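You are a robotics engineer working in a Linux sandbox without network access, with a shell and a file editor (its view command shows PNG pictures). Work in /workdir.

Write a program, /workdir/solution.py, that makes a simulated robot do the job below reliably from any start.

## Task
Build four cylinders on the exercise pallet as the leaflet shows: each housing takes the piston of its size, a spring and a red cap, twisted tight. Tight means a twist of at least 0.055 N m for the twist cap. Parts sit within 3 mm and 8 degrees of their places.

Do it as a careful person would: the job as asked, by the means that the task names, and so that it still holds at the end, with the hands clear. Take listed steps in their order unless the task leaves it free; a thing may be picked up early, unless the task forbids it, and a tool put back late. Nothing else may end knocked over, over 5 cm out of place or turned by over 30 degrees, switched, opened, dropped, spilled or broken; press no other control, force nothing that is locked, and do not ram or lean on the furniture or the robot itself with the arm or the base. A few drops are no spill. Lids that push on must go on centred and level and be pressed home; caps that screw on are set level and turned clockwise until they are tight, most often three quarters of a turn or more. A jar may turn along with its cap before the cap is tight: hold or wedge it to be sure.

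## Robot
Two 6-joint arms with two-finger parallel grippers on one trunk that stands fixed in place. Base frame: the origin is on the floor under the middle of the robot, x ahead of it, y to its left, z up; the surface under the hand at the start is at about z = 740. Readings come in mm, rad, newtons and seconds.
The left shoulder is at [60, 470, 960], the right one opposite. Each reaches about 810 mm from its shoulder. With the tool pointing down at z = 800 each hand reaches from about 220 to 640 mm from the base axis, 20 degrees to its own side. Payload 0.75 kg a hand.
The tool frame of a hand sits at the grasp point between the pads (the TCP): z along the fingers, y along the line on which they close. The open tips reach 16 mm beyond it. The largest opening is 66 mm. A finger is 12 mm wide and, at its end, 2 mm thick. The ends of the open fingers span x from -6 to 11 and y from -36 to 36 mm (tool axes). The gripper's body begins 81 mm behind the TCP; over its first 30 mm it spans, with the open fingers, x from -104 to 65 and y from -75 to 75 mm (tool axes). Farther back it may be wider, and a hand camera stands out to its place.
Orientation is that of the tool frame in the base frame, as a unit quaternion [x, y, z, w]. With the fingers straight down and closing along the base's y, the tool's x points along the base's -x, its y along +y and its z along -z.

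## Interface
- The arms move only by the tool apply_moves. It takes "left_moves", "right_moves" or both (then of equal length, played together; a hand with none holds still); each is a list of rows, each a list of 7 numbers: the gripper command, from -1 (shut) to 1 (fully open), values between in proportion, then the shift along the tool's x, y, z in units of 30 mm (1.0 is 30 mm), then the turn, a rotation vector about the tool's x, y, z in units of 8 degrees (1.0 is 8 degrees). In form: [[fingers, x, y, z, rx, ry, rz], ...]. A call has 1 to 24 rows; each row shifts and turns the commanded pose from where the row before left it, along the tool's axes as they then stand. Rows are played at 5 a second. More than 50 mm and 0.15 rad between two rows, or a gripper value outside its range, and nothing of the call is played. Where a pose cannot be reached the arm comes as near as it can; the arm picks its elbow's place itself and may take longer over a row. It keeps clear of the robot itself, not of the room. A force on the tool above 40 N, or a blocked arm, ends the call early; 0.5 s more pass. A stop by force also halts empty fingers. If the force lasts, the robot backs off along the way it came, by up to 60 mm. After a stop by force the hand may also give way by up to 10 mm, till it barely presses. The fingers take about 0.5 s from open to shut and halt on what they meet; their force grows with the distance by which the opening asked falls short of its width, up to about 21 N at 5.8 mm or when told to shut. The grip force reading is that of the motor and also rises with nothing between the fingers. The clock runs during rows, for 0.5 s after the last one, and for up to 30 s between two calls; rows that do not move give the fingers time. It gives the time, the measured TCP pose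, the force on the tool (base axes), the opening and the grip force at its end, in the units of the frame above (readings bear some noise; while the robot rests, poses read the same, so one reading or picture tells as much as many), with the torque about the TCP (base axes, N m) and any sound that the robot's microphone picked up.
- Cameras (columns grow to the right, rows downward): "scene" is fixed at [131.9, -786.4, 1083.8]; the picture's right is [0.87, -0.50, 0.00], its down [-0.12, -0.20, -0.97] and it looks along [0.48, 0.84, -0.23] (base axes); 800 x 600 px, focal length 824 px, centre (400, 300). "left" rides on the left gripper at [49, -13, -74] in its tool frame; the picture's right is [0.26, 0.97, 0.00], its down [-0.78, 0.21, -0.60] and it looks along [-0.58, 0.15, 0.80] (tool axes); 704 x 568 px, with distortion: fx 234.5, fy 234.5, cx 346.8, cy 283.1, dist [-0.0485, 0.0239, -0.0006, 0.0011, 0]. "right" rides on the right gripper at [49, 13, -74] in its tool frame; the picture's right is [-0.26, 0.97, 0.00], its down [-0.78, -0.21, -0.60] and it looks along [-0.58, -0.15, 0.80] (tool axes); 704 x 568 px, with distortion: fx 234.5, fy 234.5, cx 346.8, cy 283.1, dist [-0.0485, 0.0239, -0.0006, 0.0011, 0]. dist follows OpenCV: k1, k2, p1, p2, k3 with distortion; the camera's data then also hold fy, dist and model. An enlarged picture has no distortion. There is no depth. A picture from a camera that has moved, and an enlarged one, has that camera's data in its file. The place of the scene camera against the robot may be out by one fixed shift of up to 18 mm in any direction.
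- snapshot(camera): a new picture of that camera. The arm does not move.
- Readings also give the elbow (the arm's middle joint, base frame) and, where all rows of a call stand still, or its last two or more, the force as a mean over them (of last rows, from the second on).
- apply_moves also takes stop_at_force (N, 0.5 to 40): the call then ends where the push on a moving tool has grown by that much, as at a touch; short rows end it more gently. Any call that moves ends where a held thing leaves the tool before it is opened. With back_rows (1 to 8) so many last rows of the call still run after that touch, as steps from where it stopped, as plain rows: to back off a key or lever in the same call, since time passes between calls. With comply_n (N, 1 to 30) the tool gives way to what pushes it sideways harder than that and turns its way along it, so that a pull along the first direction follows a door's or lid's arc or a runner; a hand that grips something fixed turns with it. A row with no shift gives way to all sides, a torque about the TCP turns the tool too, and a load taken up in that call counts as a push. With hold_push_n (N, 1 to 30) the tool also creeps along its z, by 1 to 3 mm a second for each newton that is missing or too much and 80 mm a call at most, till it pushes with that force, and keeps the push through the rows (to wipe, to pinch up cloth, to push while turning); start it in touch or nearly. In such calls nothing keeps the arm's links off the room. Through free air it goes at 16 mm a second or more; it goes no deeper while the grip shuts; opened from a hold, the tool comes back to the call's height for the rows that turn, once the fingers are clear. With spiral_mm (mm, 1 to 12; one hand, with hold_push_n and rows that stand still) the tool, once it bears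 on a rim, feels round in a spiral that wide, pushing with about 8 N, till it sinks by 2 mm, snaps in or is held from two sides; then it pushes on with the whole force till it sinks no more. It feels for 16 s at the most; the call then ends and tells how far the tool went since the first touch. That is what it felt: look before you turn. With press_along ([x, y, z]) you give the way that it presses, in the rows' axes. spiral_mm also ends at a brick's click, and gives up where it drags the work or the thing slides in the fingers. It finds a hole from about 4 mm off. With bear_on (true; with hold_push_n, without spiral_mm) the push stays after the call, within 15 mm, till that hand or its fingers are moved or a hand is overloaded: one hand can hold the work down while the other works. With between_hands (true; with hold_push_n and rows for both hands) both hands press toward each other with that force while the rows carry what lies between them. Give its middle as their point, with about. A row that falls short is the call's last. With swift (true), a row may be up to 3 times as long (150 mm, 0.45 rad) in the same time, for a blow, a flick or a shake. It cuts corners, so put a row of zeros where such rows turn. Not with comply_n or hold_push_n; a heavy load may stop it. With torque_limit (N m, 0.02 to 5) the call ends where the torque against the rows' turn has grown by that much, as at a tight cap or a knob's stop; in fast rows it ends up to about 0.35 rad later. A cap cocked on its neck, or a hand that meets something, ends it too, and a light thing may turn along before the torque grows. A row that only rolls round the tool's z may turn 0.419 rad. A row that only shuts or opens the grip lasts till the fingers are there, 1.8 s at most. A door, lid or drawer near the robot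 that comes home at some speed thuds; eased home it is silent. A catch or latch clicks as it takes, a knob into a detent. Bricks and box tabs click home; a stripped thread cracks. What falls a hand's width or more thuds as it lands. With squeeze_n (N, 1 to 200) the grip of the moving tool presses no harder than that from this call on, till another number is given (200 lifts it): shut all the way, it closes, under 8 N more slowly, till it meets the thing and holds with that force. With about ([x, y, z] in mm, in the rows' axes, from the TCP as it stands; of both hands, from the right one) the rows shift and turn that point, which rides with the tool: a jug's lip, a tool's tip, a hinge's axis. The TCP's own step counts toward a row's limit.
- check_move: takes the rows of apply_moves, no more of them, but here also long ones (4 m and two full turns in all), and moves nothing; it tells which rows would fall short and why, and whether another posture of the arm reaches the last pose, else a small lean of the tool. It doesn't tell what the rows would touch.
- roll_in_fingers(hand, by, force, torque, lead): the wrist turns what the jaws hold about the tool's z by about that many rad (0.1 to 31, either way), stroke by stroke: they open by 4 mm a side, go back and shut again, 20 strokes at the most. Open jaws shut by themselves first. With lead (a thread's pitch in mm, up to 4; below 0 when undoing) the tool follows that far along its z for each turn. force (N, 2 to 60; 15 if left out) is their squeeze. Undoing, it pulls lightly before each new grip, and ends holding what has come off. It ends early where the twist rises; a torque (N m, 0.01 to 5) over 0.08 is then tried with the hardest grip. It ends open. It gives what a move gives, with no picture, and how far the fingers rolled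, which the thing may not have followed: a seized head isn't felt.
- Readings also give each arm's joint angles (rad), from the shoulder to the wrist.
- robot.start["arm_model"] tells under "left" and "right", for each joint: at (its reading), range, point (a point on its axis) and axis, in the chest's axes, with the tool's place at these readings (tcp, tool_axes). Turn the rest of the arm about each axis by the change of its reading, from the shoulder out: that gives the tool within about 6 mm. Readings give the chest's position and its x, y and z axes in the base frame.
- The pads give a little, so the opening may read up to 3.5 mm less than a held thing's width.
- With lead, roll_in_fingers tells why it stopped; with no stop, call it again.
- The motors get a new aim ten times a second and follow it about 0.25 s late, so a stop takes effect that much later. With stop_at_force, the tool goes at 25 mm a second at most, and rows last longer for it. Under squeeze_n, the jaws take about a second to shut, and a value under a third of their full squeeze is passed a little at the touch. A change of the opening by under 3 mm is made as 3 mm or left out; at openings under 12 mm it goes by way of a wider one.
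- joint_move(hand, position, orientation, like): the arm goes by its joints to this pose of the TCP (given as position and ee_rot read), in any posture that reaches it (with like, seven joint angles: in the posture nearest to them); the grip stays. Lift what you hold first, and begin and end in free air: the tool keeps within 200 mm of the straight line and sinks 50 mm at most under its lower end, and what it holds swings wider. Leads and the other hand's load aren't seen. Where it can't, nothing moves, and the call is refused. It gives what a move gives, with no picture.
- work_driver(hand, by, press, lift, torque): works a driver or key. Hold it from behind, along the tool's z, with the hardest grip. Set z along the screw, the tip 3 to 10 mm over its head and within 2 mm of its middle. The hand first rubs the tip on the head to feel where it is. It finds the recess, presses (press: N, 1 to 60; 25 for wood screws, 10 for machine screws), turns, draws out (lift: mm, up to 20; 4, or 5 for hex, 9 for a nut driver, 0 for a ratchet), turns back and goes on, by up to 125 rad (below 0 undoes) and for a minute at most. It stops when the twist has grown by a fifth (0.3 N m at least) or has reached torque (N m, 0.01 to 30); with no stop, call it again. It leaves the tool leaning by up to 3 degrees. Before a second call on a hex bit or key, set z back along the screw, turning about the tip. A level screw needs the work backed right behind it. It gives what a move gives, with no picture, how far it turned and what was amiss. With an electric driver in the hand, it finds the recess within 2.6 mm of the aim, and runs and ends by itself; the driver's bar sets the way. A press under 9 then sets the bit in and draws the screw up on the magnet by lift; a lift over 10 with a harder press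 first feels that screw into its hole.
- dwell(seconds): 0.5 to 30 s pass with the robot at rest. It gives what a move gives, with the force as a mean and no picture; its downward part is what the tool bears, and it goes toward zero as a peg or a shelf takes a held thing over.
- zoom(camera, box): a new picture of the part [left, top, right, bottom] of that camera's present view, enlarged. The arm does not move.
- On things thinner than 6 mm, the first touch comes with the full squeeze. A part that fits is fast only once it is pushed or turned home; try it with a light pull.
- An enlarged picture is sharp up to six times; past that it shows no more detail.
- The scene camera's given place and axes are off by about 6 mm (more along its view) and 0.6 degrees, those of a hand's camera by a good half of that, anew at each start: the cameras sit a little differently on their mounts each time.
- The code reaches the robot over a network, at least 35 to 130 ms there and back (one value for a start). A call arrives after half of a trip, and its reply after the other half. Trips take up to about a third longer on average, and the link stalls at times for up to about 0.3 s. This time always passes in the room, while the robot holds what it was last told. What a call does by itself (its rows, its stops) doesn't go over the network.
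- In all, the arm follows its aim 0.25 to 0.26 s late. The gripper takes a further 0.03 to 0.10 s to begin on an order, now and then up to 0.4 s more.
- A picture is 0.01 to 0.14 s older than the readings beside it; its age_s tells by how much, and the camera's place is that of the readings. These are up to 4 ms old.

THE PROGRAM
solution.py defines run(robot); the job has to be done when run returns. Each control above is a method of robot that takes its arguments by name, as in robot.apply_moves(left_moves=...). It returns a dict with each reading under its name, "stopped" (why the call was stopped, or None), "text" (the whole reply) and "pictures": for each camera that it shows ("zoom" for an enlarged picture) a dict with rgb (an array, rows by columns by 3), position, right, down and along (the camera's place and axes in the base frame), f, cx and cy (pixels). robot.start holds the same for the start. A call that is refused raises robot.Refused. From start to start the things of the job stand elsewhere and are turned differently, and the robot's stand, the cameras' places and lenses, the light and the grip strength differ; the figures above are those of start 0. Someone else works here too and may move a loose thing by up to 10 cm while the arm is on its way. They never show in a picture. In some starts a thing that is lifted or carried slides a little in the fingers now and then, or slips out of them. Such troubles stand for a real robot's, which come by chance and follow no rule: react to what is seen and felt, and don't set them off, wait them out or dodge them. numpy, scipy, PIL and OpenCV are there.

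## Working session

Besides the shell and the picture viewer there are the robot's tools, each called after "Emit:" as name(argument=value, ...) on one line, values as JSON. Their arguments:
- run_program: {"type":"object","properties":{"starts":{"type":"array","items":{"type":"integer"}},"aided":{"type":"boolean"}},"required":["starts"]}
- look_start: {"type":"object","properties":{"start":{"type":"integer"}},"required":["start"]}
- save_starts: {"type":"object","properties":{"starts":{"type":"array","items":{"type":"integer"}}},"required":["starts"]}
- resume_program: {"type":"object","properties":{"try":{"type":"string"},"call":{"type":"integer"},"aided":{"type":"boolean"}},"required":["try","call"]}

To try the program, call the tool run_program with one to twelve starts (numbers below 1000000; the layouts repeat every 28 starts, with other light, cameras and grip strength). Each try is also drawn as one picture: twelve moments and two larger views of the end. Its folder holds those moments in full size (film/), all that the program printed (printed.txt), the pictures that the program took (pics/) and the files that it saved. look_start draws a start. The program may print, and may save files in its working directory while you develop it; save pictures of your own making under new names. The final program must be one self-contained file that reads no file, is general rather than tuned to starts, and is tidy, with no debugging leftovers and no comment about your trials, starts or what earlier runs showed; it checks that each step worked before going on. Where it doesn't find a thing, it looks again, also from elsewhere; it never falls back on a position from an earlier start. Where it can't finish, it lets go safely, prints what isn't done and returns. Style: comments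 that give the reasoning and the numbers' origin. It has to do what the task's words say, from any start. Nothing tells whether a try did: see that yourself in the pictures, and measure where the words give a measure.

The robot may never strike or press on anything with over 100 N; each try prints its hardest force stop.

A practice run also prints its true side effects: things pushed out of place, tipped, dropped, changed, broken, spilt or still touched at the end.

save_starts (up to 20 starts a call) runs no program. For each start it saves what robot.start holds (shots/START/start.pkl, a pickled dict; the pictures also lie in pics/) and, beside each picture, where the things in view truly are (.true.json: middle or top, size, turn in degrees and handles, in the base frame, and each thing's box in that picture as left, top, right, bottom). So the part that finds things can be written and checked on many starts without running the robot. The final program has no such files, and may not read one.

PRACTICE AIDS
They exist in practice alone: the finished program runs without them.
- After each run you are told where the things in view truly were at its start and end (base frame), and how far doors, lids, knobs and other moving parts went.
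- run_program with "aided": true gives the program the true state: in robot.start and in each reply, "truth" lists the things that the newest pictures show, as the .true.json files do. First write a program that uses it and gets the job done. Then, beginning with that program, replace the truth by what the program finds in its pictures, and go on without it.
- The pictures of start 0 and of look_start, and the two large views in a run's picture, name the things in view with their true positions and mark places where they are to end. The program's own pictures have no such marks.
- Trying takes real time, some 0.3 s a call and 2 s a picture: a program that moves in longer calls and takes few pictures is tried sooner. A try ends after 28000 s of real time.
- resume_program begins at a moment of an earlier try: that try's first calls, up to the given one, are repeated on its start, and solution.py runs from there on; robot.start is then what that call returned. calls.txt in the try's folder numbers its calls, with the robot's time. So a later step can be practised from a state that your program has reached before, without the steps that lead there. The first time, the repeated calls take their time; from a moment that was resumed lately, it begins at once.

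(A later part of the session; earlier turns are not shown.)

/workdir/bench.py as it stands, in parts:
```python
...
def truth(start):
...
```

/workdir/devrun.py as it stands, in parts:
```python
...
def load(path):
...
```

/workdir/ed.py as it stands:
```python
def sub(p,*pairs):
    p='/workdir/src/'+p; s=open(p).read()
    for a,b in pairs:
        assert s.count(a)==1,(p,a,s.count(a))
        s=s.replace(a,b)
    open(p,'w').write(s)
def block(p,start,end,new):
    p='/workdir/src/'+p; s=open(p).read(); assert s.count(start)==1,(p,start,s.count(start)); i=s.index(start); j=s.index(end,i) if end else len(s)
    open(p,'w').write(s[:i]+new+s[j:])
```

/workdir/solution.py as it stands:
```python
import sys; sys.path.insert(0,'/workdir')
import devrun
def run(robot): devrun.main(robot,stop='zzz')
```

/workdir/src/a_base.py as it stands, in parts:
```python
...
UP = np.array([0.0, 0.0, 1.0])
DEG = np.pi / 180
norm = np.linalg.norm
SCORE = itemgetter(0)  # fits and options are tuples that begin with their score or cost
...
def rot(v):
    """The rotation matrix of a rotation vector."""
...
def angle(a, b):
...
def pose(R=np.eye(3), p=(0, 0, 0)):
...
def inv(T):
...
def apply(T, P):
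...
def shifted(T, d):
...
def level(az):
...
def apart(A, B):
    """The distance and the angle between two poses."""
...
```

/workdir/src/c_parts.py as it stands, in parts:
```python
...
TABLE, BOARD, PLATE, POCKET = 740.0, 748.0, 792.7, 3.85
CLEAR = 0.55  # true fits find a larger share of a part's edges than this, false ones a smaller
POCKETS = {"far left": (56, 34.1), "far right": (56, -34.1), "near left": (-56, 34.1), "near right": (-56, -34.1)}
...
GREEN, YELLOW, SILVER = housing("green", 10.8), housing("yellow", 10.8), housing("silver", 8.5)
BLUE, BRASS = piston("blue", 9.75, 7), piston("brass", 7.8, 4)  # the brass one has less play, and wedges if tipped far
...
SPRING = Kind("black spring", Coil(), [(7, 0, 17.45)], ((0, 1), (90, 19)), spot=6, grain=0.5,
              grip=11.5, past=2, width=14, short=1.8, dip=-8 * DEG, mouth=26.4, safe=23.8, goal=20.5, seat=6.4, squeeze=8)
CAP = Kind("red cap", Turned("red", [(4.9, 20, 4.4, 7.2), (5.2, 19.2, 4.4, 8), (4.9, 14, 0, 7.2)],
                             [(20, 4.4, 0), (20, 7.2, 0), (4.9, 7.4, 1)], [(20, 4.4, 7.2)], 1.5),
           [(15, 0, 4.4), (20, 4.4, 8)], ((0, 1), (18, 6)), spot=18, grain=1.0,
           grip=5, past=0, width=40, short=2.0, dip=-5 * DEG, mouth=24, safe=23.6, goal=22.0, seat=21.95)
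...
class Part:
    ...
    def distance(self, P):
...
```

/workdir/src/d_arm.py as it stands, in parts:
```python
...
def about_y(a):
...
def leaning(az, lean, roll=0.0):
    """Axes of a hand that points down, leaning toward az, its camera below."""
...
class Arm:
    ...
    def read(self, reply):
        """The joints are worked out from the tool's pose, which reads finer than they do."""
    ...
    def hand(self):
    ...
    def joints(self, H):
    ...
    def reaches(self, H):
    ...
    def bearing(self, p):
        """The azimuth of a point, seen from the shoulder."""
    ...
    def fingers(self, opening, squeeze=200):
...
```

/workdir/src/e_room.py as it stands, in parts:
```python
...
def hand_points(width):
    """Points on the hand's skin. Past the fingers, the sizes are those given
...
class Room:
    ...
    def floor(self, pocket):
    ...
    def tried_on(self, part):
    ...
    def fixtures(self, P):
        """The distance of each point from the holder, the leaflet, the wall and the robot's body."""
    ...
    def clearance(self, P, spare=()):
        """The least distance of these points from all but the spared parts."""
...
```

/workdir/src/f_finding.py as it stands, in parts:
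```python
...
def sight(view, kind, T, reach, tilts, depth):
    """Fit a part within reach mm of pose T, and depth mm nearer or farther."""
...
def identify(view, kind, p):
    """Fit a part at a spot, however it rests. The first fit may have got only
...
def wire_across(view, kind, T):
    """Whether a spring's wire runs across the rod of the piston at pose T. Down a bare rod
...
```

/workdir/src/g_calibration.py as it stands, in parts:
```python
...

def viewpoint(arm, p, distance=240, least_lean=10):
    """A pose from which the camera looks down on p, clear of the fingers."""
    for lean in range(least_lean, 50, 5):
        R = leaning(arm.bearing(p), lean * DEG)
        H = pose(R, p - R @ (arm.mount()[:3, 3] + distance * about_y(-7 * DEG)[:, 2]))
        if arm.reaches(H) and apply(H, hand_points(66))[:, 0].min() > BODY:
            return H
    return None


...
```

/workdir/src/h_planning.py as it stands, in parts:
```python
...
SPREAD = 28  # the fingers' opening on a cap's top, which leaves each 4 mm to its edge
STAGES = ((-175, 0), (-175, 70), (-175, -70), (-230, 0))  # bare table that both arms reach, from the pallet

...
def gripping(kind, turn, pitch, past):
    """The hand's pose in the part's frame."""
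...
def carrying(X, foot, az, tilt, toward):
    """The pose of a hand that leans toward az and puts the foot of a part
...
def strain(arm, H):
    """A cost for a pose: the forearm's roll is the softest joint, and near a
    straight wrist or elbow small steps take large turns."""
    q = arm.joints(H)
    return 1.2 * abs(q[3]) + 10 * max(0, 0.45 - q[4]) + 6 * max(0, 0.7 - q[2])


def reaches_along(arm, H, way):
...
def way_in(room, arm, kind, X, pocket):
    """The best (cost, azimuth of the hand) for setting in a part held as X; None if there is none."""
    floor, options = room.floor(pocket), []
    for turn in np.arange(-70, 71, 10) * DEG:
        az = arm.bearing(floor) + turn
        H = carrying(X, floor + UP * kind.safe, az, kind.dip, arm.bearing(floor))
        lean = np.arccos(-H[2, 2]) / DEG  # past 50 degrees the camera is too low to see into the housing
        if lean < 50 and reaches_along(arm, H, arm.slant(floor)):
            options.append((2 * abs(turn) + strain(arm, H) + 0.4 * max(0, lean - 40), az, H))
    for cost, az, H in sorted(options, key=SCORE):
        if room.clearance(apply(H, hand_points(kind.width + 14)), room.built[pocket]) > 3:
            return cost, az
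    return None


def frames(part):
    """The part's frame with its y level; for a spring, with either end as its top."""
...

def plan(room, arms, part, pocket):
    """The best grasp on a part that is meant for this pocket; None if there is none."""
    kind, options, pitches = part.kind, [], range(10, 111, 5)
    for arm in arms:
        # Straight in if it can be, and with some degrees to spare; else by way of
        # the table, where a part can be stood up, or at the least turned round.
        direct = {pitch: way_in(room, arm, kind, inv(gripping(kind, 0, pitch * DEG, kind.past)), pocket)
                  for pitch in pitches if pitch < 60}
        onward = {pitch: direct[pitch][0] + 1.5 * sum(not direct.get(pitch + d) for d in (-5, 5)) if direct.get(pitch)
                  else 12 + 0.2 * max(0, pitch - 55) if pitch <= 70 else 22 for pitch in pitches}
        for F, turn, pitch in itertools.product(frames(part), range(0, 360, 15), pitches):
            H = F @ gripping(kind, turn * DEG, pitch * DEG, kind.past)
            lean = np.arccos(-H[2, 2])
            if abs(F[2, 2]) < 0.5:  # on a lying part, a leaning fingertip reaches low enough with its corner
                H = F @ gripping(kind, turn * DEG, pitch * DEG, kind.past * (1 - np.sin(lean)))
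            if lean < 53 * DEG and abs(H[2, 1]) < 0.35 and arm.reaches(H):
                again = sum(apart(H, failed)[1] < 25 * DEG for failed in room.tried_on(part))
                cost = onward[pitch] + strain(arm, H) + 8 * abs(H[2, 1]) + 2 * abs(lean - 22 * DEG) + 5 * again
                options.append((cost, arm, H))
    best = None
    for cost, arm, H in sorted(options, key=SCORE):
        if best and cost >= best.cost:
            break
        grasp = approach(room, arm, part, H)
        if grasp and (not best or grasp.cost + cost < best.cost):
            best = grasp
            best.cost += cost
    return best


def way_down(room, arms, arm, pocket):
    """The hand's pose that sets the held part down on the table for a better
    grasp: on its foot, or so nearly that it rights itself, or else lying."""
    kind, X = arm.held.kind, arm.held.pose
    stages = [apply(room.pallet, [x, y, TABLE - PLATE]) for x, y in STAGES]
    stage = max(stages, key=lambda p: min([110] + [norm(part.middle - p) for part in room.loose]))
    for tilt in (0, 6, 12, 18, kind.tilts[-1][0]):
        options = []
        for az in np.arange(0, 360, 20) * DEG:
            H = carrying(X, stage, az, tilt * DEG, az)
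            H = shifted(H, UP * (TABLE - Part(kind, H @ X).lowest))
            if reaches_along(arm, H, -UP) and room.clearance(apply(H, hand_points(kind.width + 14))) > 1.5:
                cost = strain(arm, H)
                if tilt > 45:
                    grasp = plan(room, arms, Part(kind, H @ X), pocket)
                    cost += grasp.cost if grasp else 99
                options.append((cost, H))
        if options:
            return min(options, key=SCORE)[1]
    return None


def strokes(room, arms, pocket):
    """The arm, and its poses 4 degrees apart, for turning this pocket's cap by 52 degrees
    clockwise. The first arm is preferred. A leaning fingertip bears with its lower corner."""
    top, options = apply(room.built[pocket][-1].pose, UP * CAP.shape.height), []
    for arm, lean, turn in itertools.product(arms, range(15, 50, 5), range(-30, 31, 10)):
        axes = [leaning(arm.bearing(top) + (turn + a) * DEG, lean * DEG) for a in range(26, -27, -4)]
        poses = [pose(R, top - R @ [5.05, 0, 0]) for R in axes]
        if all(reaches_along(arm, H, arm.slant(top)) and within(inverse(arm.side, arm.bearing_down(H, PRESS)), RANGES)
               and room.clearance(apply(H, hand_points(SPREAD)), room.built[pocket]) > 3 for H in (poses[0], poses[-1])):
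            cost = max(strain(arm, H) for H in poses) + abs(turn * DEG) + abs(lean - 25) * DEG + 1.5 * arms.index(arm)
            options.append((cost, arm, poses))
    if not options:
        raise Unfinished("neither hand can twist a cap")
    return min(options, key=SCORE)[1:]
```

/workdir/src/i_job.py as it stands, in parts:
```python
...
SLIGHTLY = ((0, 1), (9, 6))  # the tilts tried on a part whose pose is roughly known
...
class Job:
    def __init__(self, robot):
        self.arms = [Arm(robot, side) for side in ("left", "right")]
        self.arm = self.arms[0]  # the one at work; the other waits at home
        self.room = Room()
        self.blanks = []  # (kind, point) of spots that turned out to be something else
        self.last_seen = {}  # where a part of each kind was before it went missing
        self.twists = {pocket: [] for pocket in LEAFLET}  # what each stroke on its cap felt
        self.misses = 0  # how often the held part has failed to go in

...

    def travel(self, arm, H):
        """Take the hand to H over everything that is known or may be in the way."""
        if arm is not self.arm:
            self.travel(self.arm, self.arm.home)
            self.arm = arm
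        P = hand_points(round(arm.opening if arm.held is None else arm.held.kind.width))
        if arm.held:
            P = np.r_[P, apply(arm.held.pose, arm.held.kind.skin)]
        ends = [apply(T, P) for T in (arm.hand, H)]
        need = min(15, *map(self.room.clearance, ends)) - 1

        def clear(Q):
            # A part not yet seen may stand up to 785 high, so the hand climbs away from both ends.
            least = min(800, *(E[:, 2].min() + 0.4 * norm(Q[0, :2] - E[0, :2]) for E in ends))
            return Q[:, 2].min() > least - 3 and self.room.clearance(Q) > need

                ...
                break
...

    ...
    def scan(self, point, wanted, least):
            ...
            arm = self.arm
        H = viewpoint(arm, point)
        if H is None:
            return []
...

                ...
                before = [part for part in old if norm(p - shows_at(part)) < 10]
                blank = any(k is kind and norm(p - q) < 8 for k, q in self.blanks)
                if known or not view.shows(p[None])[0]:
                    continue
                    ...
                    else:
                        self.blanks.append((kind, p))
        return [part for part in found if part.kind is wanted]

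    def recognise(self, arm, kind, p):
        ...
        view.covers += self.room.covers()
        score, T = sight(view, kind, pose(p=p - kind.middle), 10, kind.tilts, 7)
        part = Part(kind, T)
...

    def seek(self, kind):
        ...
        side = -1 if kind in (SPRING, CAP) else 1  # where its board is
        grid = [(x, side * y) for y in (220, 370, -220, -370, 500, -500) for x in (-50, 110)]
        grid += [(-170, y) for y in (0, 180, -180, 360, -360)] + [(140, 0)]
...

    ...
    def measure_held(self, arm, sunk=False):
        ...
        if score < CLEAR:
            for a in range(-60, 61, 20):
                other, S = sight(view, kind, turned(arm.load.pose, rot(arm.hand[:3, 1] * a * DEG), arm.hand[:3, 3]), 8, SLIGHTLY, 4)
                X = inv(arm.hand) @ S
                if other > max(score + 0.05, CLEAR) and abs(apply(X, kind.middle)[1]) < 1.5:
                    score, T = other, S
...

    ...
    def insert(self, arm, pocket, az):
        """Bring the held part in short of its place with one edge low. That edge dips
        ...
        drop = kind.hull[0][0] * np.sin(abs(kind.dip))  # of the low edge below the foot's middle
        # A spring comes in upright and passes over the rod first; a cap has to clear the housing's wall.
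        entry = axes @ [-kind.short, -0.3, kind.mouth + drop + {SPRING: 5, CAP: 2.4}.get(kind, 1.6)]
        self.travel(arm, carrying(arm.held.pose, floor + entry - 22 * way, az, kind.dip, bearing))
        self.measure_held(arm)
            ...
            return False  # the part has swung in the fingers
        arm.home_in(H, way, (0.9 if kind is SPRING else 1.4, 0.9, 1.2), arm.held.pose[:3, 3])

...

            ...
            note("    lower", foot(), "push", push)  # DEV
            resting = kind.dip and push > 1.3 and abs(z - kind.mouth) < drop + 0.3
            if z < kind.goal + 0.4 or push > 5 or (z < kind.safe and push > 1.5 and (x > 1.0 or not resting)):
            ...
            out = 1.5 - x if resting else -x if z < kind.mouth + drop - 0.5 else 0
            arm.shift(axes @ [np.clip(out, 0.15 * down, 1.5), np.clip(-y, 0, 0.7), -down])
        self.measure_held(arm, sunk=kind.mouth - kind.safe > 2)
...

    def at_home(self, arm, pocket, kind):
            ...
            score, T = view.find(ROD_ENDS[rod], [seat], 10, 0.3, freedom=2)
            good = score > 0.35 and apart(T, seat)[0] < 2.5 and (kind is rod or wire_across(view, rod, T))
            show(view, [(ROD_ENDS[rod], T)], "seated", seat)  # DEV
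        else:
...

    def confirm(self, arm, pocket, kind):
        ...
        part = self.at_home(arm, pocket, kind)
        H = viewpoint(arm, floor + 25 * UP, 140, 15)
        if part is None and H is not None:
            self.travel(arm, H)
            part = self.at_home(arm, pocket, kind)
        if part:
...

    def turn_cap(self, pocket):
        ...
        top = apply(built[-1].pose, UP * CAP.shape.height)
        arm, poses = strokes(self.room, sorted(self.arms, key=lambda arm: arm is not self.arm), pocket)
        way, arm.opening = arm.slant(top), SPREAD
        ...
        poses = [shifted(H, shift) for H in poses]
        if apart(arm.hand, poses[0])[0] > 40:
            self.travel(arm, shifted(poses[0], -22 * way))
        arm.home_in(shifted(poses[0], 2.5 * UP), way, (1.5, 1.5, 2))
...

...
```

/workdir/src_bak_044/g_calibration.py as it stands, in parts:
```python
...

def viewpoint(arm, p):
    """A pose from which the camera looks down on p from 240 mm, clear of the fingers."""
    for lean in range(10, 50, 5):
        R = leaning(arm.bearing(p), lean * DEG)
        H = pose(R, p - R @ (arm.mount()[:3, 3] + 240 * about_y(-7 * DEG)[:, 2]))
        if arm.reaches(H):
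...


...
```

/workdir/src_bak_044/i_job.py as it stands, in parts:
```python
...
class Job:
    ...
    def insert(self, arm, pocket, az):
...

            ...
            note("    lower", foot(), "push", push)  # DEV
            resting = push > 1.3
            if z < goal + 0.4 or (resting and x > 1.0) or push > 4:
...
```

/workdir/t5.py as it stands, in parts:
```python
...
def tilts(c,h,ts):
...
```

```bash
cd /workdir && python3 - <<'EOF'
from ed import sub,block
sub('h_planning.py',
('''    """A cost for a pose: the forearm's roll is the softest joint, and near a
    straight wrist or elbow small steps take large turns."""
    q = arm.joints(H)
    return 1.2 * abs(q[3]) + 10 * max(0, 0.45 - q[4]) + 6 * max(0, 0.7 - q[2])''',
'''    """A cost for a pose: the forearm's roll is the softest joint, near a straight wrist
    or elbow small steps take large turns, and a hand turned round comes in backward."""
    q = arm.joints(H)
    return 1.2 * abs(q[3]) + 7 * max(0, 0.45 - q[4]) + 4 * max(0, 0.9 - q[2]) + 0.8 * max(0, abs(q[5]) - 0.8)'''),
("range(10, 111, 5)","range(-30, 111, 5)"),
('''                  for pitch in pitches if pitch < 60}
        onward = {pitch: direct[pitch][0] + 1.5 * sum(not direct.get(pitch + d) for d in (-5, 5)) if direct.get(pitch)
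                  else 12 + 0.2 * max(0, pitch - 55) if pitch <= 70 else 22 for pitch in pitches}
''','''                  for pitch in pitches if 0 < pitch < 60}
        onward = {pitch: direct[pitch][0] + (12, 1, 0)[sum(bool(direct.get(pitch + d)) for d in (-5, 5))] if direct.get(pitch)
                  else 12 + 0.2 * max(0, abs(pitch - 30) - 25) if pitch <= 70 else 22 for pitch in pitches}
'''),
("STAGES = ((-175, 0), (-175, 70), (-175, -70), (-230, 0))","STAGES = ((-175, 0), (-175, -65), (-175, 65), (-230, 0))"))
block('h_planning.py','def way_down(','def strokes(','''def way_down(room, arms, arm, pocket):
    """The hand's pose that sets the held part down on the table for a better
    grasp: on its foot, or so nearly that it rights itself, or else lying."""
    kind, X = arm.held.kind, arm.held.pose
    stages = [apply(room.pallet, [x, y, TABLE - PLATE]) for x, y in STAGES]
    space = [min([70] + [norm(part.middle - p) for part in room.loose]) for p in stages]
    stages = [p for p, free in zip(stages, space) if free == max(space)]
    for tilt in (0, 6, 12, 18, kind.tilts[-1][0]):
        options = []
        for stage in stages if tilt < 45 else stages[:1]:
            poses = [carrying(X, stage, az, tilt * DEG, az) for az in np.arange(0, 360, 20) * DEG]
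            poses = [shifted(H, UP * (TABLE - Part(kind, H @ X).lowest)) for H in poses]
            poses = sorted((H for H in poses if reaches_along(arm, H, -UP)
                            and room.clearance(apply(H, hand_points(kind.width + 14))) > 1.5), key=lambda H: strain(arm, H))
            for H in poses if tilt > 45 else poses[:1]:  # a standing part is the same from all sides
                grasp = plan(room, arms, Part(kind, H @ X if tilt > 45 else pose(p=stage)), pocket)
                options.append((strain(arm, H) + (grasp.cost if grasp else 99), H))
        if options:
            return min(options, key=SCORE)[1]
    return None


def lookout(room, arms, pocket):
    """An arm and its pose for a slanting look into a pocket's housing, between the fingers. The first arm is preferred."""
    top, options = room.floor(pocket) + 25 * UP, []
    for arm, lean in itertools.product(arms, range(15, 45, 5)):
        R = leaning(arm.bearing(top), lean * DEG)
        H = pose(R, top - 50 * R[:, 2])
        if arm.reaches(H):
            options.append((lean + 7 * arms.index(arm), arm, H))
    return min(options, key=SCORE)[1:]


''')
sub('g_calibration.py',('''def viewpoint(arm, p, distance=240, least_lean=10):
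    """A pose from which the camera looks down on p, clear of the fingers."""
    for lean in range(least_lean, 50, 5):''','''def viewpoint(arm, p):
    """A pose from which the camera looks down on p from 240 mm, clear of the fingers."""
    for lean in range(10, 50, 5):'''),("+ distance * about_y","+ 240 * about_y"))
sub('i_job.py',
("self.blanks = []  # (kind, point) of spots that turned out to be something else","self.blanks = []  # (kind, point, eye) of spots that a closer look did not bear out"),
("        H = viewpoint(arm, point)\n","        H = viewpoint(arm, point - room.pallet[:3, 1] * max(0, 110 + apply(inv(room.pallet), point)[1] - WALL))\n"),
("""                blank = any(k is kind and norm(p - q) < 8 for k, q in self.blanks)
""","""                looks = [eye for k, q, eye in self.blanks if k is kind and norm(p - q) < 8]
                blank = len(looks) > 2 or any(norm(eye - view.eye) < 45 for eye in looks)
"""),
("self.blanks.append((kind, p))","self.blanks.append((kind, p, view.eye))"),
("score, T = sight(view, kind, pose(p=p - kind.middle), 10, kind.tilts, 7)","score, T = identify(view, kind, p)"),
("""            for a in range(-60, 61, 20):
""","""            for a in (0,) if sunk else range(-60, 61, 20):
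"""),
("if other > max(score + 0.05, CLEAR) and","if other > max(score + 0.1, CLEAR) and"),
("""        # A spring comes in upright and passes over the rod first; a cap has to clear the housing's wall.
        entry = axes @ [-kind.short, -0.3, kind.mouth + drop + {SPRING: 5, CAP: 2.4}.get(kind, 1.6)]
""","""        # A spring has to pass over the rod first, and a cap over the housing's wall.
        entry = axes @ [-kind.short, -0.5, kind.mouth + drop + (2.4 if kind in (SPRING, CAP) else 1.6)]
"""),
("(0.9 if kind is SPRING else 1.4, 0.9, 1.2)","(1.0 if kind is SPRING else 1.4, 0.9, 1.2)"),
("resting = kind.dip and push","resting = push"),
("np.clip(-y, 0, 0.7)","np.clip(-y - 0.3, 0, 0.6)"),
("""            good = score > 0.35 and apart(T, seat)[0] < 2.5 and (kind is rod or wire_across(view, rod, T))
""","""            good = score > 0.35 and apart(T, seat)[0] < 2.3
            if kind is SPRING:  # its wire is there, and it does not stand on the bore's rim
                good = good and wire_across(view, rod, T) and sight(view, kind, pose(p=floor + 24 * UP), 4, SLIGHTLY, 2)[0] < CLEAR
"""),
("""        H = viewpoint(arm, floor + 25 * UP, 140, 15)
        if part is None and H is not None:
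            self.travel(arm, H)
""","""        if part is None:
            arm, H = lookout(room, self.by_turn(), pocket)
            arm.opening = 56
            self.travel(arm, H)
"""),
("strokes(self.room, sorted(self.arms, key=lambda arm: arm is not self.arm), pocket)","strokes(self.room, self.by_turn(), pocket)"),
("""    def travel(self, arm, H):""","""    def by_turn(self):
        \"\"\"The arms, the one at work first.\"\"\"
        return sorted(self.arms, key=lambda arm: arm is not self.arm)

    def travel(self, arm, H):"""),
("""        if apart(arm.hand, poses[0])[0] > 40:
            self.travel""","""        arm.opening = SPREAD
        if apart(arm.hand, poses[0])[0] > 40:
            self.travel"""),
("for y in (220, 370, -220, -370, 500, -500)","for y in (220, 370, -220, -370, 480, -480)"),
)
EOF
cat > t67.py <<'EOF'
from devrun import *
from multiprocessing import Pool
import collections
job=load('049_start143/ck_1_near_right.pkl'); room=job.room; room.tried=[]; room.loose=[]
def one(k):
    r=np.random.default_rng(k); kind,tilt=[(BLUE,0),(BLUE,29),(BLUE,105),(BRASS,101),(GREEN,0),(GREEN,22),(SPRING,0),(SPRING,90),(CAP,0),(CAP,18)][k%10]
    side=-1 if kind in(SPRING,CAP) else 1
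    p=np.array([r.uniform(400,700),35+side*r.uniform(105,470),0]); az=r.uniform(0,2*np.pi)
    part=Part(kind,pose(rot(level(az+np.pi/2)*tilt*DEG),p)); part.pose[2,3]+=(TABLE if tilt else BOARD)-part.lowest
    pocket=list(POCKETS)[r.integers(4)]
    if kind is BRASS: pocket='far left'
    t=time.time(); chain=[]
    for hop in range(4):
        g=plan(room,job.arms,part,pocket)
        if g is None: chain.append('NONE'); break
        a=g.arm; a.held=Part(kind,inv(g.hand)@part.pose)
        if kind is SPRING and a.held.pose[2,2]>0: a.held.pose=a.held.pose@pose(about_y(np.pi),2*kind.middle)
        q=a.joints(g.hand); chain.append('%s%.0f'%(a.side[0],g.cost)+('*' if abs(q[5])>1.8 else ''))
        if way_in(room,a,kind,a.held.pose,pocket): break
        H=way_down(room,job.arms,a,pocket)
        if H is None: chain.append('NODOWN'); break
        T=H@a.held.pose; part=Part(kind,T if angle(T[:3,2],UP)>.8 else pose(p=[*T[:2,3],TABLE]))
    else: chain.append('LOOP')
    return kind.name,tilt,p[:2],round(az/DEG),pocket,chain,time.time()-t
if __name__=='__main__':
    R=Pool(2).map(one,range(int(sys.argv[1])))
    for k in sorted({r[:2] for r in R}):
        Q=[r for r in R if r[:2]==k]; print(k,collections.Counter(len(r[5]) for r in Q),'turned',sum('*' in ''.join(r[5]) for r in Q),'time %.1f max %.1f'%(np.mean([r[6] for r in Q]),max(r[6] for r in Q)))
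        for r in Q:
            if r[5][-1].isupper(): print('    ',*r[2:6])
    for p in POCKETS: a,H=lookout(room,job.arms,p); b,G=lookout(room,job.arms[::-1],p); print(p,a.side,np.arccos(-H[2,2])/DEG,b.side,np.arccos(-G[2,2])/DEG)
EOF
export OMP_NUM_THREADS=1 OPENBLAS_NUM_THREADS=1; time python3 t67.py 300
```

```text
('black spring', 0) Counter({1: 23, 2: 7}) turned 0 time 0.4 max 1.0
     [694.7 -84.7] 44 near right ['NONE']
('black spring', 90) Counter({2: 20, 1: 10}) turned 11 time 0.7 max 1.1
     [ 545.8 -184.4] 213 far left ['r22', 'NODOWN']
     [ 680.4 -356.7] 288 far right ['r31', 'NODOWN']
('blue piston', 0) Counter({1: 30}) turned 7 time 0.1 max 0.2
('blue piston', 29) Counter({1: 29, 2: 1}) turned 7 time 0.1 max 1.1
('blue piston', 105) Counter({2: 29, 1: 1}) turned 5 time 2.0 max 4.1
     [651.4 142.4] 83 far left ['NONE']
('brass piston', 101) Counter({3: 16, 2: 11, 1: 3}) turned 16 time 3.6 max 6.5
     [695.6 338.3] 165 far left ['NONE']
     [642. 150.] 204 far left ['NONE']
     [623.7 256.8] 165 far left ['NONE']
('green housing', 0) Counter({1: 30}) turned 5 time 0.1 max 0.2
('green housing', 22) Counter({1: 29, 2: 1}) turned 7 time 0.1 max 0.9
('red cap', 0) Counter({1: 30}) turned 8 time 0.1 max 0.2
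('red cap', 18) Counter({1: 30}) turned 8 time 0.1 max 0.2
     [675.9 -96.1] 332 far right ['NONE']
far left left 15.000000000000018 left 15.000000000000018
far right left 25.000000000000004 right 25.000000000000004
near left left 15.000000000000018 right 20.00000000000001
near right left 15.000000000000018 right 15.000000000000018/workdir/src/h_planning.py:100: RuntimeWarning: invalid value encountered in arccos
  lean = np.arccos(-H[2, 2])
/workdir/src/h_planning.py:100: RuntimeWarning: invalid value encountered in arccos
  lean = np.arccos(-H[2, 2])

real	2m3.758s
user	3m46.871s
sys	0m0.131s
```

```bash
cd /workdir && cat > t68.py <<'EOF'
from t67 import *
import h_planning as hp
for kind,tilt,p,az,pocket in ((BRASS,101,(623.7,256.8,0),165,'far left'),(BRASS,101,(642,150,0),204,'far left'),(BLUE,105,(651.4,142.4,0),83,'far left')):
    part=Part(kind,pose(rot(level(az*DEG+np.pi/2)*tilt*DEG),p)); part.pose[2,3]+=TABLE-part.lowest; arm=job.arms[0]
    F=next(frames(part)); print(kind.name,p,'grip height',apply(F,UP*17)[2]-TABLE); n=0
    for turn,pitch in itertools.product(range(0,360,15),range(-30,111,5)):
        H=F@gripping(kind,turn*DEG,pitch*DEG,2); lean=np.arccos(-H[2,2]); H=F@gripping(kind,turn*DEG,pitch*DEG,2*(1-np.sin(lean)))
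        if lean<53*DEG and abs(H[2,1])<.5 and arm.reaches(H) and n<9:
            P=apply(H,hand_points(24.5)); n+=1
            print('   ',turn,pitch,round(lean/DEG),'roll %.2f'%H[2,1],'table %.1f fix %.1f own %.1f'%(P[:,2].min()-TABLE,room.fixtures(P).min(),part.distance(P)),reaches_along(arm,H,-UP),arm.joints(H))
for p,az,pocket in (((545.8,-184.4,0),213,'far left'),((680.4,-356.7,0),288,'far right')):
    kind=SPRING; part=Part(kind,pose(rot(level(az*DEG+np.pi/2)*90*DEG),p)); part.pose[2,3]+=TABLE-part.lowest
    g=plan(room,job.arms,part,pocket); X=inv(g.hand)@part.pose; print(g.cost,angle(X[:3,2],-UP)/DEG,np.arccos(-g.hand[2,2])/DEG,g.hand[2,1],g.arm.joints(g.hand))
EOF
python3 t68.py 2>&1 | grep -v Warn
```

```text
  lean = np.arccos(-H[2, 2])
brass piston (623.7, 256.8, 0) grip height 5.489156473388334
    15 50 53 roll 0.25 table -12.4 fix 90.1 own 8.1 True [-0.3  0.8  1.8 -2.7  0.4 -0.6]
    15 55 48 roll 0.25 table -1.9 fix 89.6 own 8.1 False [-0.3  0.8  1.7 -2.4  0.3 -0.9]
    15 70 34 roll 0.25 table -1.3 fix 88.1 own 8.1 True [-0.3  0.8  1.5 -0.8  0.3 -2.5]
    15 75 30 roll 0.25 table -1.1 fix 87.7 own 8.1 False [-0.3  0.8  1.5 -0.6  0.5 -2.7]
    30 60 50 roll 0.49 table -4.6 fix 86.9 own 8.1 True [-0.2  0.8  1.7 -1.7  0.5 -1.6]
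    30 65 46 roll 0.49 table -4.4 fix 86.4 own 8.1 True [-0.2  0.8  1.6 -1.4  0.5 -1.8]
    30 70 43 roll 0.49 table -4.2 fix 86.0 own 8.1 True [-0.2  0.8  1.5 -1.2  0.6 -2.1]
    30 75 39 roll 0.49 table -4.0 fix 85.6 own 8.1 True [-0.2  0.9  1.4 -1.   0.6 -2.3]
    30 80 36 roll 0.49 table -3.7 fix 85.2 own 8.1 True [-0.2  0.9  1.3 -0.8  0.8 -2.4]
brass piston (642, 150, 0) grip height 5.609860392004293
    15 50 53 roll 0.25 table -12.3 fix -36.1 own 8.1 True [-0.7  1.1  1.1  1.3  0.7  1. ]
    15 55 48 roll 0.25 table -1.8 fix -32.7 own 8.1 True [-0.7  1.   1.1  1.1  0.6  1.2]
    15 60 43 roll 0.25 table -1.6 fix -23.8 own 8.1 True [-0.7  1.   1.1  1.   0.6  1.3]
    15 65 39 roll 0.25 table -1.4 fix -12.8 own 8.1 True [-0.7  1.   1.1  0.8  0.6  1.5]
    15 70 34 roll 0.25 table -1.2 fix -2.1 own 8.1 True [-0.6  1.   1.1  0.6  0.6  1.7]
    15 75 30 roll 0.25 table -1.0 fix 1.2 own 8.1 True [-0.6  1.   1.   0.4  0.7  1.9]
    15 80 26 roll 0.25 table -0.7 fix 3.7 own 8.1 True [-0.6  1.   0.9  0.2  0.7  2.1]
    15 85 22 roll 0.25 table -0.5 fix 5.5 own 8.1 True [-0.6  1.1  0.8  0.1  0.8  2.2]
    15 90 19 roll 0.25 table -0.2 fix 6.6 own 8.2 True [-0.5  1.1  0.7  0.   0.9  2.3]
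blue piston (651.4, 142.4, 0) grip height 6.037782568871648
    330 65 50 roll -0.48 table -4.0 fix 36.5 own 8.1 True [-0.3  1.1  1.1 -1.2  0.6 -0.8]
    330 70 46 roll -0.48 table -3.8 fix 36.2 own 8.1 True [-0.3  1.   1.1 -1.   0.5 -0.9]
    330 75 42 roll -0.48 table -3.5 fix 35.9 own 8.1 True [-0.4  1.   1.1 -0.8  0.5 -1.1]
    330 80 39 roll -0.48 table -3.3 fix 35.7 own 8.1 True [-0.4  1.   1.1 -0.6  0.4 -1.4]
    330 85 36 roll -0.48 table -3.0 fix 35.4 own 8.1 True [-0.4  1.   1.1 -0.3  0.4 -1.6]
    330 90 33 roll -0.48 table -2.8 fix 27.2 own 8.0 True [-0.5  1.   1.  -0.1  0.5 -1.9]
    330 95 31 roll -0.48 table -2.5 fix 19.2 own 7.5 True [-0.5  1.   1.   0.1  0.6 -2.1]
    330 100 30 roll -0.48 table -2.1 fix 11.2 own 7.1 True [-0.5  1.1  0.9  0.2  0.7 -2.2]
    330 105 29 roll -0.48 table -1.8 fix 3.7 own 6.5 True [-0.6  1.1  0.8  0.3  0.8 -2.3]
22.070567912228363 70.0 19.999999999999954 0.0 [ 0.5  0.8  1.5 -0.   0.5 -0.1]
31.11668296775194 90.00000000000001 14.999999999999995 0.25881904510252074 [0.2 1.1 0.8 0.  1.  1.4]
```

```bash
cd /workdir && python3 - <<'EOF'
from ed import sub,block
block('h_planning.py','def plan(','    best = None\n    for cost, arm, H in sorted','''def plan(room, arms, part, pocket):
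    """The best grasp on a part that is meant for this pocket; None if there is none."""
    kind, options = part.kind, []
    for arm in arms:
        # Straight in if it can be, and with some degrees to spare; else by way of
        # the table, where a part can be stood up, or at the least turned round.
        direct = {pitch: way_in(room, arm, kind, inv(gripping(kind, 0, pitch * DEG, kind.past)), pocket) for pitch in range(5, 60, 5)}
        onward = {pitch: 22 for pitch in range(-110, 111, 10)}
        onward |= {pitch: 12 + 0.2 * max(0, abs(pitch - 25) - 30) for pitch in range(-30, 71, 5)}
        onward |= {pitch: route[0] + (12, 1, 0)[sum(bool(direct.get(pitch + d)) for d in (-5, 5))]
                   for pitch, route in direct.items() if route}
        for F, turn, pitch in itertools.product(frames(part), range(0, 360, 15), onward):
            H = F @ gripping(kind, turn * DEG, pitch * DEG, kind.past)
            lean = angle(H[:3, 2], -UP)
            if lean > 53 * DEG or abs(H[2, 1]) > 0.52:  # the camera or a fingertip would touch the table
                continue
            if abs(F[2, 2]) < 0.5:  # on a lying part, a leaning fingertip reaches low enough with its corner
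                H = F @ gripping(kind, turn * DEG, pitch * DEG, kind.past * (1 - np.sin(lean) - abs(H[2, 1])))
            if arm.reaches(H):
                again = sum(apart(H, failed)[1] < 25 * DEG for failed in room.tried_on(part))
                cost = onward[pitch] + strain(arm, H) + 8 * abs(H[2, 1]) + 2 * abs(lean - 22 * DEG) + 5 * again
                options.append((cost, arm, H))
''')
sub('h_planning.py',("poses = [carrying(X, stage, az, tilt * DEG, az) for az in np.arange(0, 360, 20) * DEG]",
"poses = [carrying(X, stage, az, np.sign(X[0, 2] * -1) * tilt * DEG, az) for az in np.arange(0, 360, 20) * DEG]"),
("lean = np.arccos(-H[2, 2]) / DEG  # past","lean = angle(H[:3, 2], -UP) / DEG  # past"))
EOF
python3 - <<'EOF'
import sys; sys.path.insert(0,'/workdir')
from devrun import *
for p in (30,-30): print(p, inv(gripping(BLUE,0,p*DEG,2))[:3,2])
from bench import truth
for k in range(28):
    print(k,[(t['name'][:8],*map(int,t['centre'][:2]),t['tilt']) for t in truth(k) if 60<t.get('tilt',0)<170 and ('piston' in t['name'] or 'housing' in t['name'] or 'cap' in t['name'])],end='; ')
EOF
```

```text
30 [-0.5  0.  -0.9]
-30 [ 0.5  0.  -0.9]
0 [('piston s', 691, -351, 90)]; 1 []; 2 [('wide pis', 589, 133, 104)]; 3 [('wide pis', 438, 315, 105), ('wide pis', 587, 469, 99)]; 4 []; 5 [('wide pis', 548, 519, 105)]; 6 [('narrow p', 458, 213, 100), ('piston s', 666, -68, 90), ('piston s', 442, -214, 90), ('piston s', 448, -287, 90)]; 7 [('narrow p', 691, 281, 100), ('wide pis', 435, 383, 105), ('piston s', 465, -315, 90)]; 8 [('narrow p', 689, 360, 100)]; 9 [('wide pis', 432, 404, 105)]; 10 []; 11 [('narrow p', 438, 276, 100)]; 12 [('narrow p', 677, 161, 100), ('piston s', 562, -393, 90)]; 13 [('wide pis', 434, 238, 105)]; 14 [('wide pis', 699, 332, 104)]; 15 [('piston s',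 463, -393, 90), ('wide pis', 434, 433, 104), ('wide pis', 551, 467, 105)]; 16 [('narrow p', 691, 430, 100), ('piston s', 670, -266, 90)]; 17 [('piston s', 680, -275, 90), ('piston s', 445, -297, 90)]; 18 []; 19 [('wide pis', 646, 131, 104)]; 20 [('wide pis', 475, 473, 105)]; 21 [('piston s', 685, -168, 90)]; 22 [('wide pis', 696, 191, 104)]; 23 [('narrow p', 649, 131, 100)]; 24 []; 25 [('narrow p', 688, 176, 100)]; 26 []; 27 [('piston s', 464, -390, 90)]; 
```

```bash
cd /workdir && python3 - <<'EOF'
from ed import sub,block
sub('h_planning.py',("np.sign(X[0, 2] * -1) * tilt * DEG","np.copysign(tilt * DEG, -X[0, 2])"))
s=open('t67.py').read()
s=s.replace("    part=Part(kind,pose(rot","""    if len(sys.argv)>2:
        kind,x,y=HARD[k//12]; tilt=kind.tilts[-1][0] if kind is SPRING else 105 if kind is BLUE else 101; p=np.array([x,y,0.]); az=k%12*30*DEG
    part=Part(kind,pose(rot""",1).replace("def one(k):","HARD=[(BRASS,691,281),(BRASS,677,161),(BLUE,699,332),(BRASS,691,430),(BLUE,646,131),(BLUE,696,191),(BLUE,548,519),(SPRING,691,-351),(SPRING,666,-68),(SPRING,685,-168),(BRASS,438,276),(SPRING,464,-390)]\ndef one(k):")
s=s[:s.index("    for p in POCKETS: a,H")]
open('t67.py','w').write(s)
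EOF
export OMP_NUM_THREADS=1 OPENBLAS_NUM_THREADS=1; time python3 t67.py 144 hard
```

```text
('black spring', 90) Counter({2: 24, 1: 24}) turned 8 time 0.8 max 1.5
     [666. -68.] 0 near right ['NONE']
     [666. -68.] 30 near left ['NONE']
     [666. -68.] 60 far left ['NONE']
     [666. -68.] 90 near right ['NONE']
     [666. -68.] 120 far right ['NONE']
     [666. -68.] 150 far right ['NONE']
     [666. -68.] 180 far right ['NONE']
     [666. -68.] 240 far left ['NONE']
     [666. -68.] 270 near left ['NONE']
     [666. -68.] 300 near right ['NONE']
     [666. -68.] 330 far right ['NONE']
     [ 685. -168.] 90 far right ['NONE']
     [ 685. -168.] 120 near right ['NONE']
     [ 685. -168.] 150 far right ['NONE']
     [ 685. -168.] 270 near right ['NONE']
     [ 685. -168.] 300 near right ['NONE']
     [ 685. -168.] 330 near left ['NONE']
('blue piston', 105) Counter({2: 32, 1: 16}) turned 10 time 2.2 max 5.2
     [699. 332.] 0 far left ['NONE']
     [699. 332.] 330 far left ['NONE']
     [646. 131.] 0 far left ['NONE']
     [646. 131.] 210 near right ['NONE']
     [646. 131.] 270 near right ['NONE']
     [646. 131.] 300 near left ['NONE']
     [646. 131.] 330 near right ['NONE']
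     [696. 191.] 0 near right ['NONE']
     [696. 191.] 30 near left ['NONE']
     [696. 191.] 60 far left ['NONE']
     [696. 191.] 90 near left ['NONE']
     [696. 191.] 210 near left ['NONE']
     [696. 191.] 240 near right ['NONE']
     [696. 191.] 270 far right ['NONE']
     [696. 191.] 300 far left ['NONE']
     [696. 191.] 330 far right ['NONE']
('brass piston', 101) Counter({2: 21, 1: 18, 3: 9}) turned 24 time 2.0 max 7.9
     [691. 281.] 0 far left ['NONE']
     [691. 281.] 30 far left ['NONE']
     [691. 281.] 60 far left ['NONE']
     [691. 281.] 240 far left ['NONE']
     [691. 281.] 270 far left ['NONE']
     [691. 281.] 300 far left ['NONE']
     [691. 281.] 330 far left ['NONE']
     [677. 161.] 0 far left ['NONE']
     [677. 161.] 30 far left ['NONE']
     [677. 161.] 60 far left ['NONE']
     [677. 161.] 90 far left ['NONE']
     [677. 161.] 210 far left ['NONE']
     [677. 161.] 240 far left ['NONE']
     [677. 161.] 270 far left ['NONE']
     [677. 161.] 300 far left ['NONE']
     [677. 161.] 330 far left ['NONE']
     [691. 430.] 0 far left ['NONE']
     [691. 430.] 330 far left ['NONE']
real	2m1.769s
user	3m58.750s
sys	0m0.086s
```

```bash
cd /workdir; wc -l src/*.py; cat go.sh; cat t67.py; cat t68.py
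```

```text
  115 src/a_base.py
  310 src/b_vision.py
  133 src/c_parts.py
  267 src/d_arm.py
   62 src/e_room.py
   97 src/f_finding.py
  133 src/g_calibration.py
  167 src/h_planning.py
  495 src/i_job.py
 1779 total
#!/bin/bash
# go.sh [resume-run ck] stop
if [ $# -ge 3 ]; then R="resume='$1/ck_$2.pkl',"; grep "===== ${2//_/ }" runs/$1/log.txt; S=$3; else R=""; S=$1; fi
printf "import sys; sys.path.insert(0,'/workdir')\nimport devrun\ndef run(robot): devrun.main(robot,${R}stop='$S')\n" > /workdir/solution.py
cd /workdir; python3 -c "import devrun"
from devrun import *
from multiprocessing import Pool
import collections
job=load('049_start143/ck_1_near_right.pkl'); room=job.room; room.tried=[]; room.loose=[]
HARD=[(BRASS,691,281),(BRASS,677,161),(BLUE,699,332),(BRASS,691,430),(BLUE,646,131),(BLUE,696,191),(BLUE,548,519),(SPRING,691,-351),(SPRING,666,-68),(SPRING,685,-168),(BRASS,438,276),(SPRING,464,-390)]
def one(k):
    r=np.random.default_rng(k); kind,tilt=[(BLUE,0),(BLUE,29),(BLUE,105),(BRASS,101),(GREEN,0),(GREEN,22),(SPRING,0),(SPRING,90),(CAP,0),(CAP,18)][k%10]
    side=-1 if kind in(SPRING,CAP) else 1
    p=np.array([r.uniform(400,700),35+side*r.uniform(105,470),0]); az=r.uniform(0,2*np.pi)
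    if len(sys.argv)>2:
        kind,x,y=HARD[k//12]; tilt=kind.tilts[-1][0] if kind is SPRING else 105 if kind is BLUE else 101; p=np.array([x,y,0.]); az=k%12*30*DEG
    part=Part(kind,pose(rot(level(az+np.pi/2)*tilt*DEG),p)); part.pose[2,3]+=(TABLE if tilt else BOARD)-part.lowest
    pocket=list(POCKETS)[r.integers(4)]
    if kind is BRASS: pocket='far left'
    t=time.time(); chain=[]
    for hop in range(4):
        g=plan(room,job.arms,part,pocket)
        if g is None: chain.append('NONE'); break
        a=g.arm; a.held=Part(kind,inv(g.hand)@part.pose)
        if kind is SPRING and a.held.pose[2,2]>0: a.held.pose=a.held.pose@pose(about_y(np.pi),2*kind.middle)
        q=a.joints(g.hand); chain.append('%s%.0f'%(a.side[0],g.cost)+('*' if abs(q[5])>1.8 else ''))
        if way_in(room,a,kind,a.held.pose,pocket): break
        H=way_down(room,job.arms,a,pocket)
        if H is None: chain.append('NODOWN'); break
        T=H@a.held.pose; part=Part(kind,T if angle(T[:3,2],UP)>.8 else pose(p=[*T[:2,3],TABLE]))
    else: chain.append('LOOP')
    return kind.name,tilt,p[:2],round(az/DEG),pocket,chain,time.time()-t
if __name__=='__main__':
    R=Pool(2).map(one,range(int(sys.argv[1])))
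    for k in sorted({r[:2] for r in R}):
        Q=[r for r in R if r[:2]==k]; print(k,collections.Counter(len(r[5]) for r in Q),'turned',sum('*' in ''.join(r[5]) for r in Q),'time %.1f max %.1f'%(np.mean([r[6] for r in Q]),max(r[6] for r in Q)))
        for r in Q:
            if r[5][-1].isupper(): print('    ',*r[2:6])
from t67 import *
import h_planning as hp
for kind,tilt,p,az,pocket in ((BRASS,101,(623.7,256.8,0),165,'far left'),(BRASS,101,(642,150,0),204,'far left'),(BLUE,105,(651.4,142.4,0),83,'far left')):
    part=Part(kind,pose(rot(level(az*DEG+np.pi/2)*tilt*DEG),p)); part.pose[2,3]+=TABLE-part.lowest; arm=job.arms[0]
    F=next(frames(part)); print(kind.name,p,'grip height',apply(F,UP*17)[2]-TABLE); n=0
    for turn,pitch in itertools.product(range(0,360,15),range(-30,111,5)):
        H=F@gripping(kind,turn*DEG,pitch*DEG,2); lean=np.arccos(-H[2,2]); H=F@gripping(kind,turn*DEG,pitch*DEG,2*(1-np.sin(lean)))
        if lean<53*DEG and abs(H[2,1])<.5 and arm.reaches(H) and n<9:
            P=apply(H,hand_points(24.5)); n+=1
            print('   ',turn,pitch,round(lean/DEG),'roll %.2f'%H[2,1],'table %.1f fix %.1f own %.1f'%(P[:,2].min()-TABLE,room.fixtures(P).min(),part.distance(P)),reaches_along(arm,H,-UP),arm.joints(H))
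for p,az,pocket in (((545.8,-184.4,0),213,'far left'),((680.4,-356.7,0),288,'far right')):
    kind=SPRING; part=Part(kind,pose(rot(level(az*DEG+np.pi/2)*90*DEG),p)); part.pose[2,3]+=TABLE-part.lowest
    g=plan(room,job.arms,part,pocket); X=inv(g.hand)@part.pose; print(g.cost,angle(X[:3,2],-UP)/DEG,np.arccos(-g.hand[2,2])/DEG,g.hand[2,1],g.arm.joints(g.hand))
```

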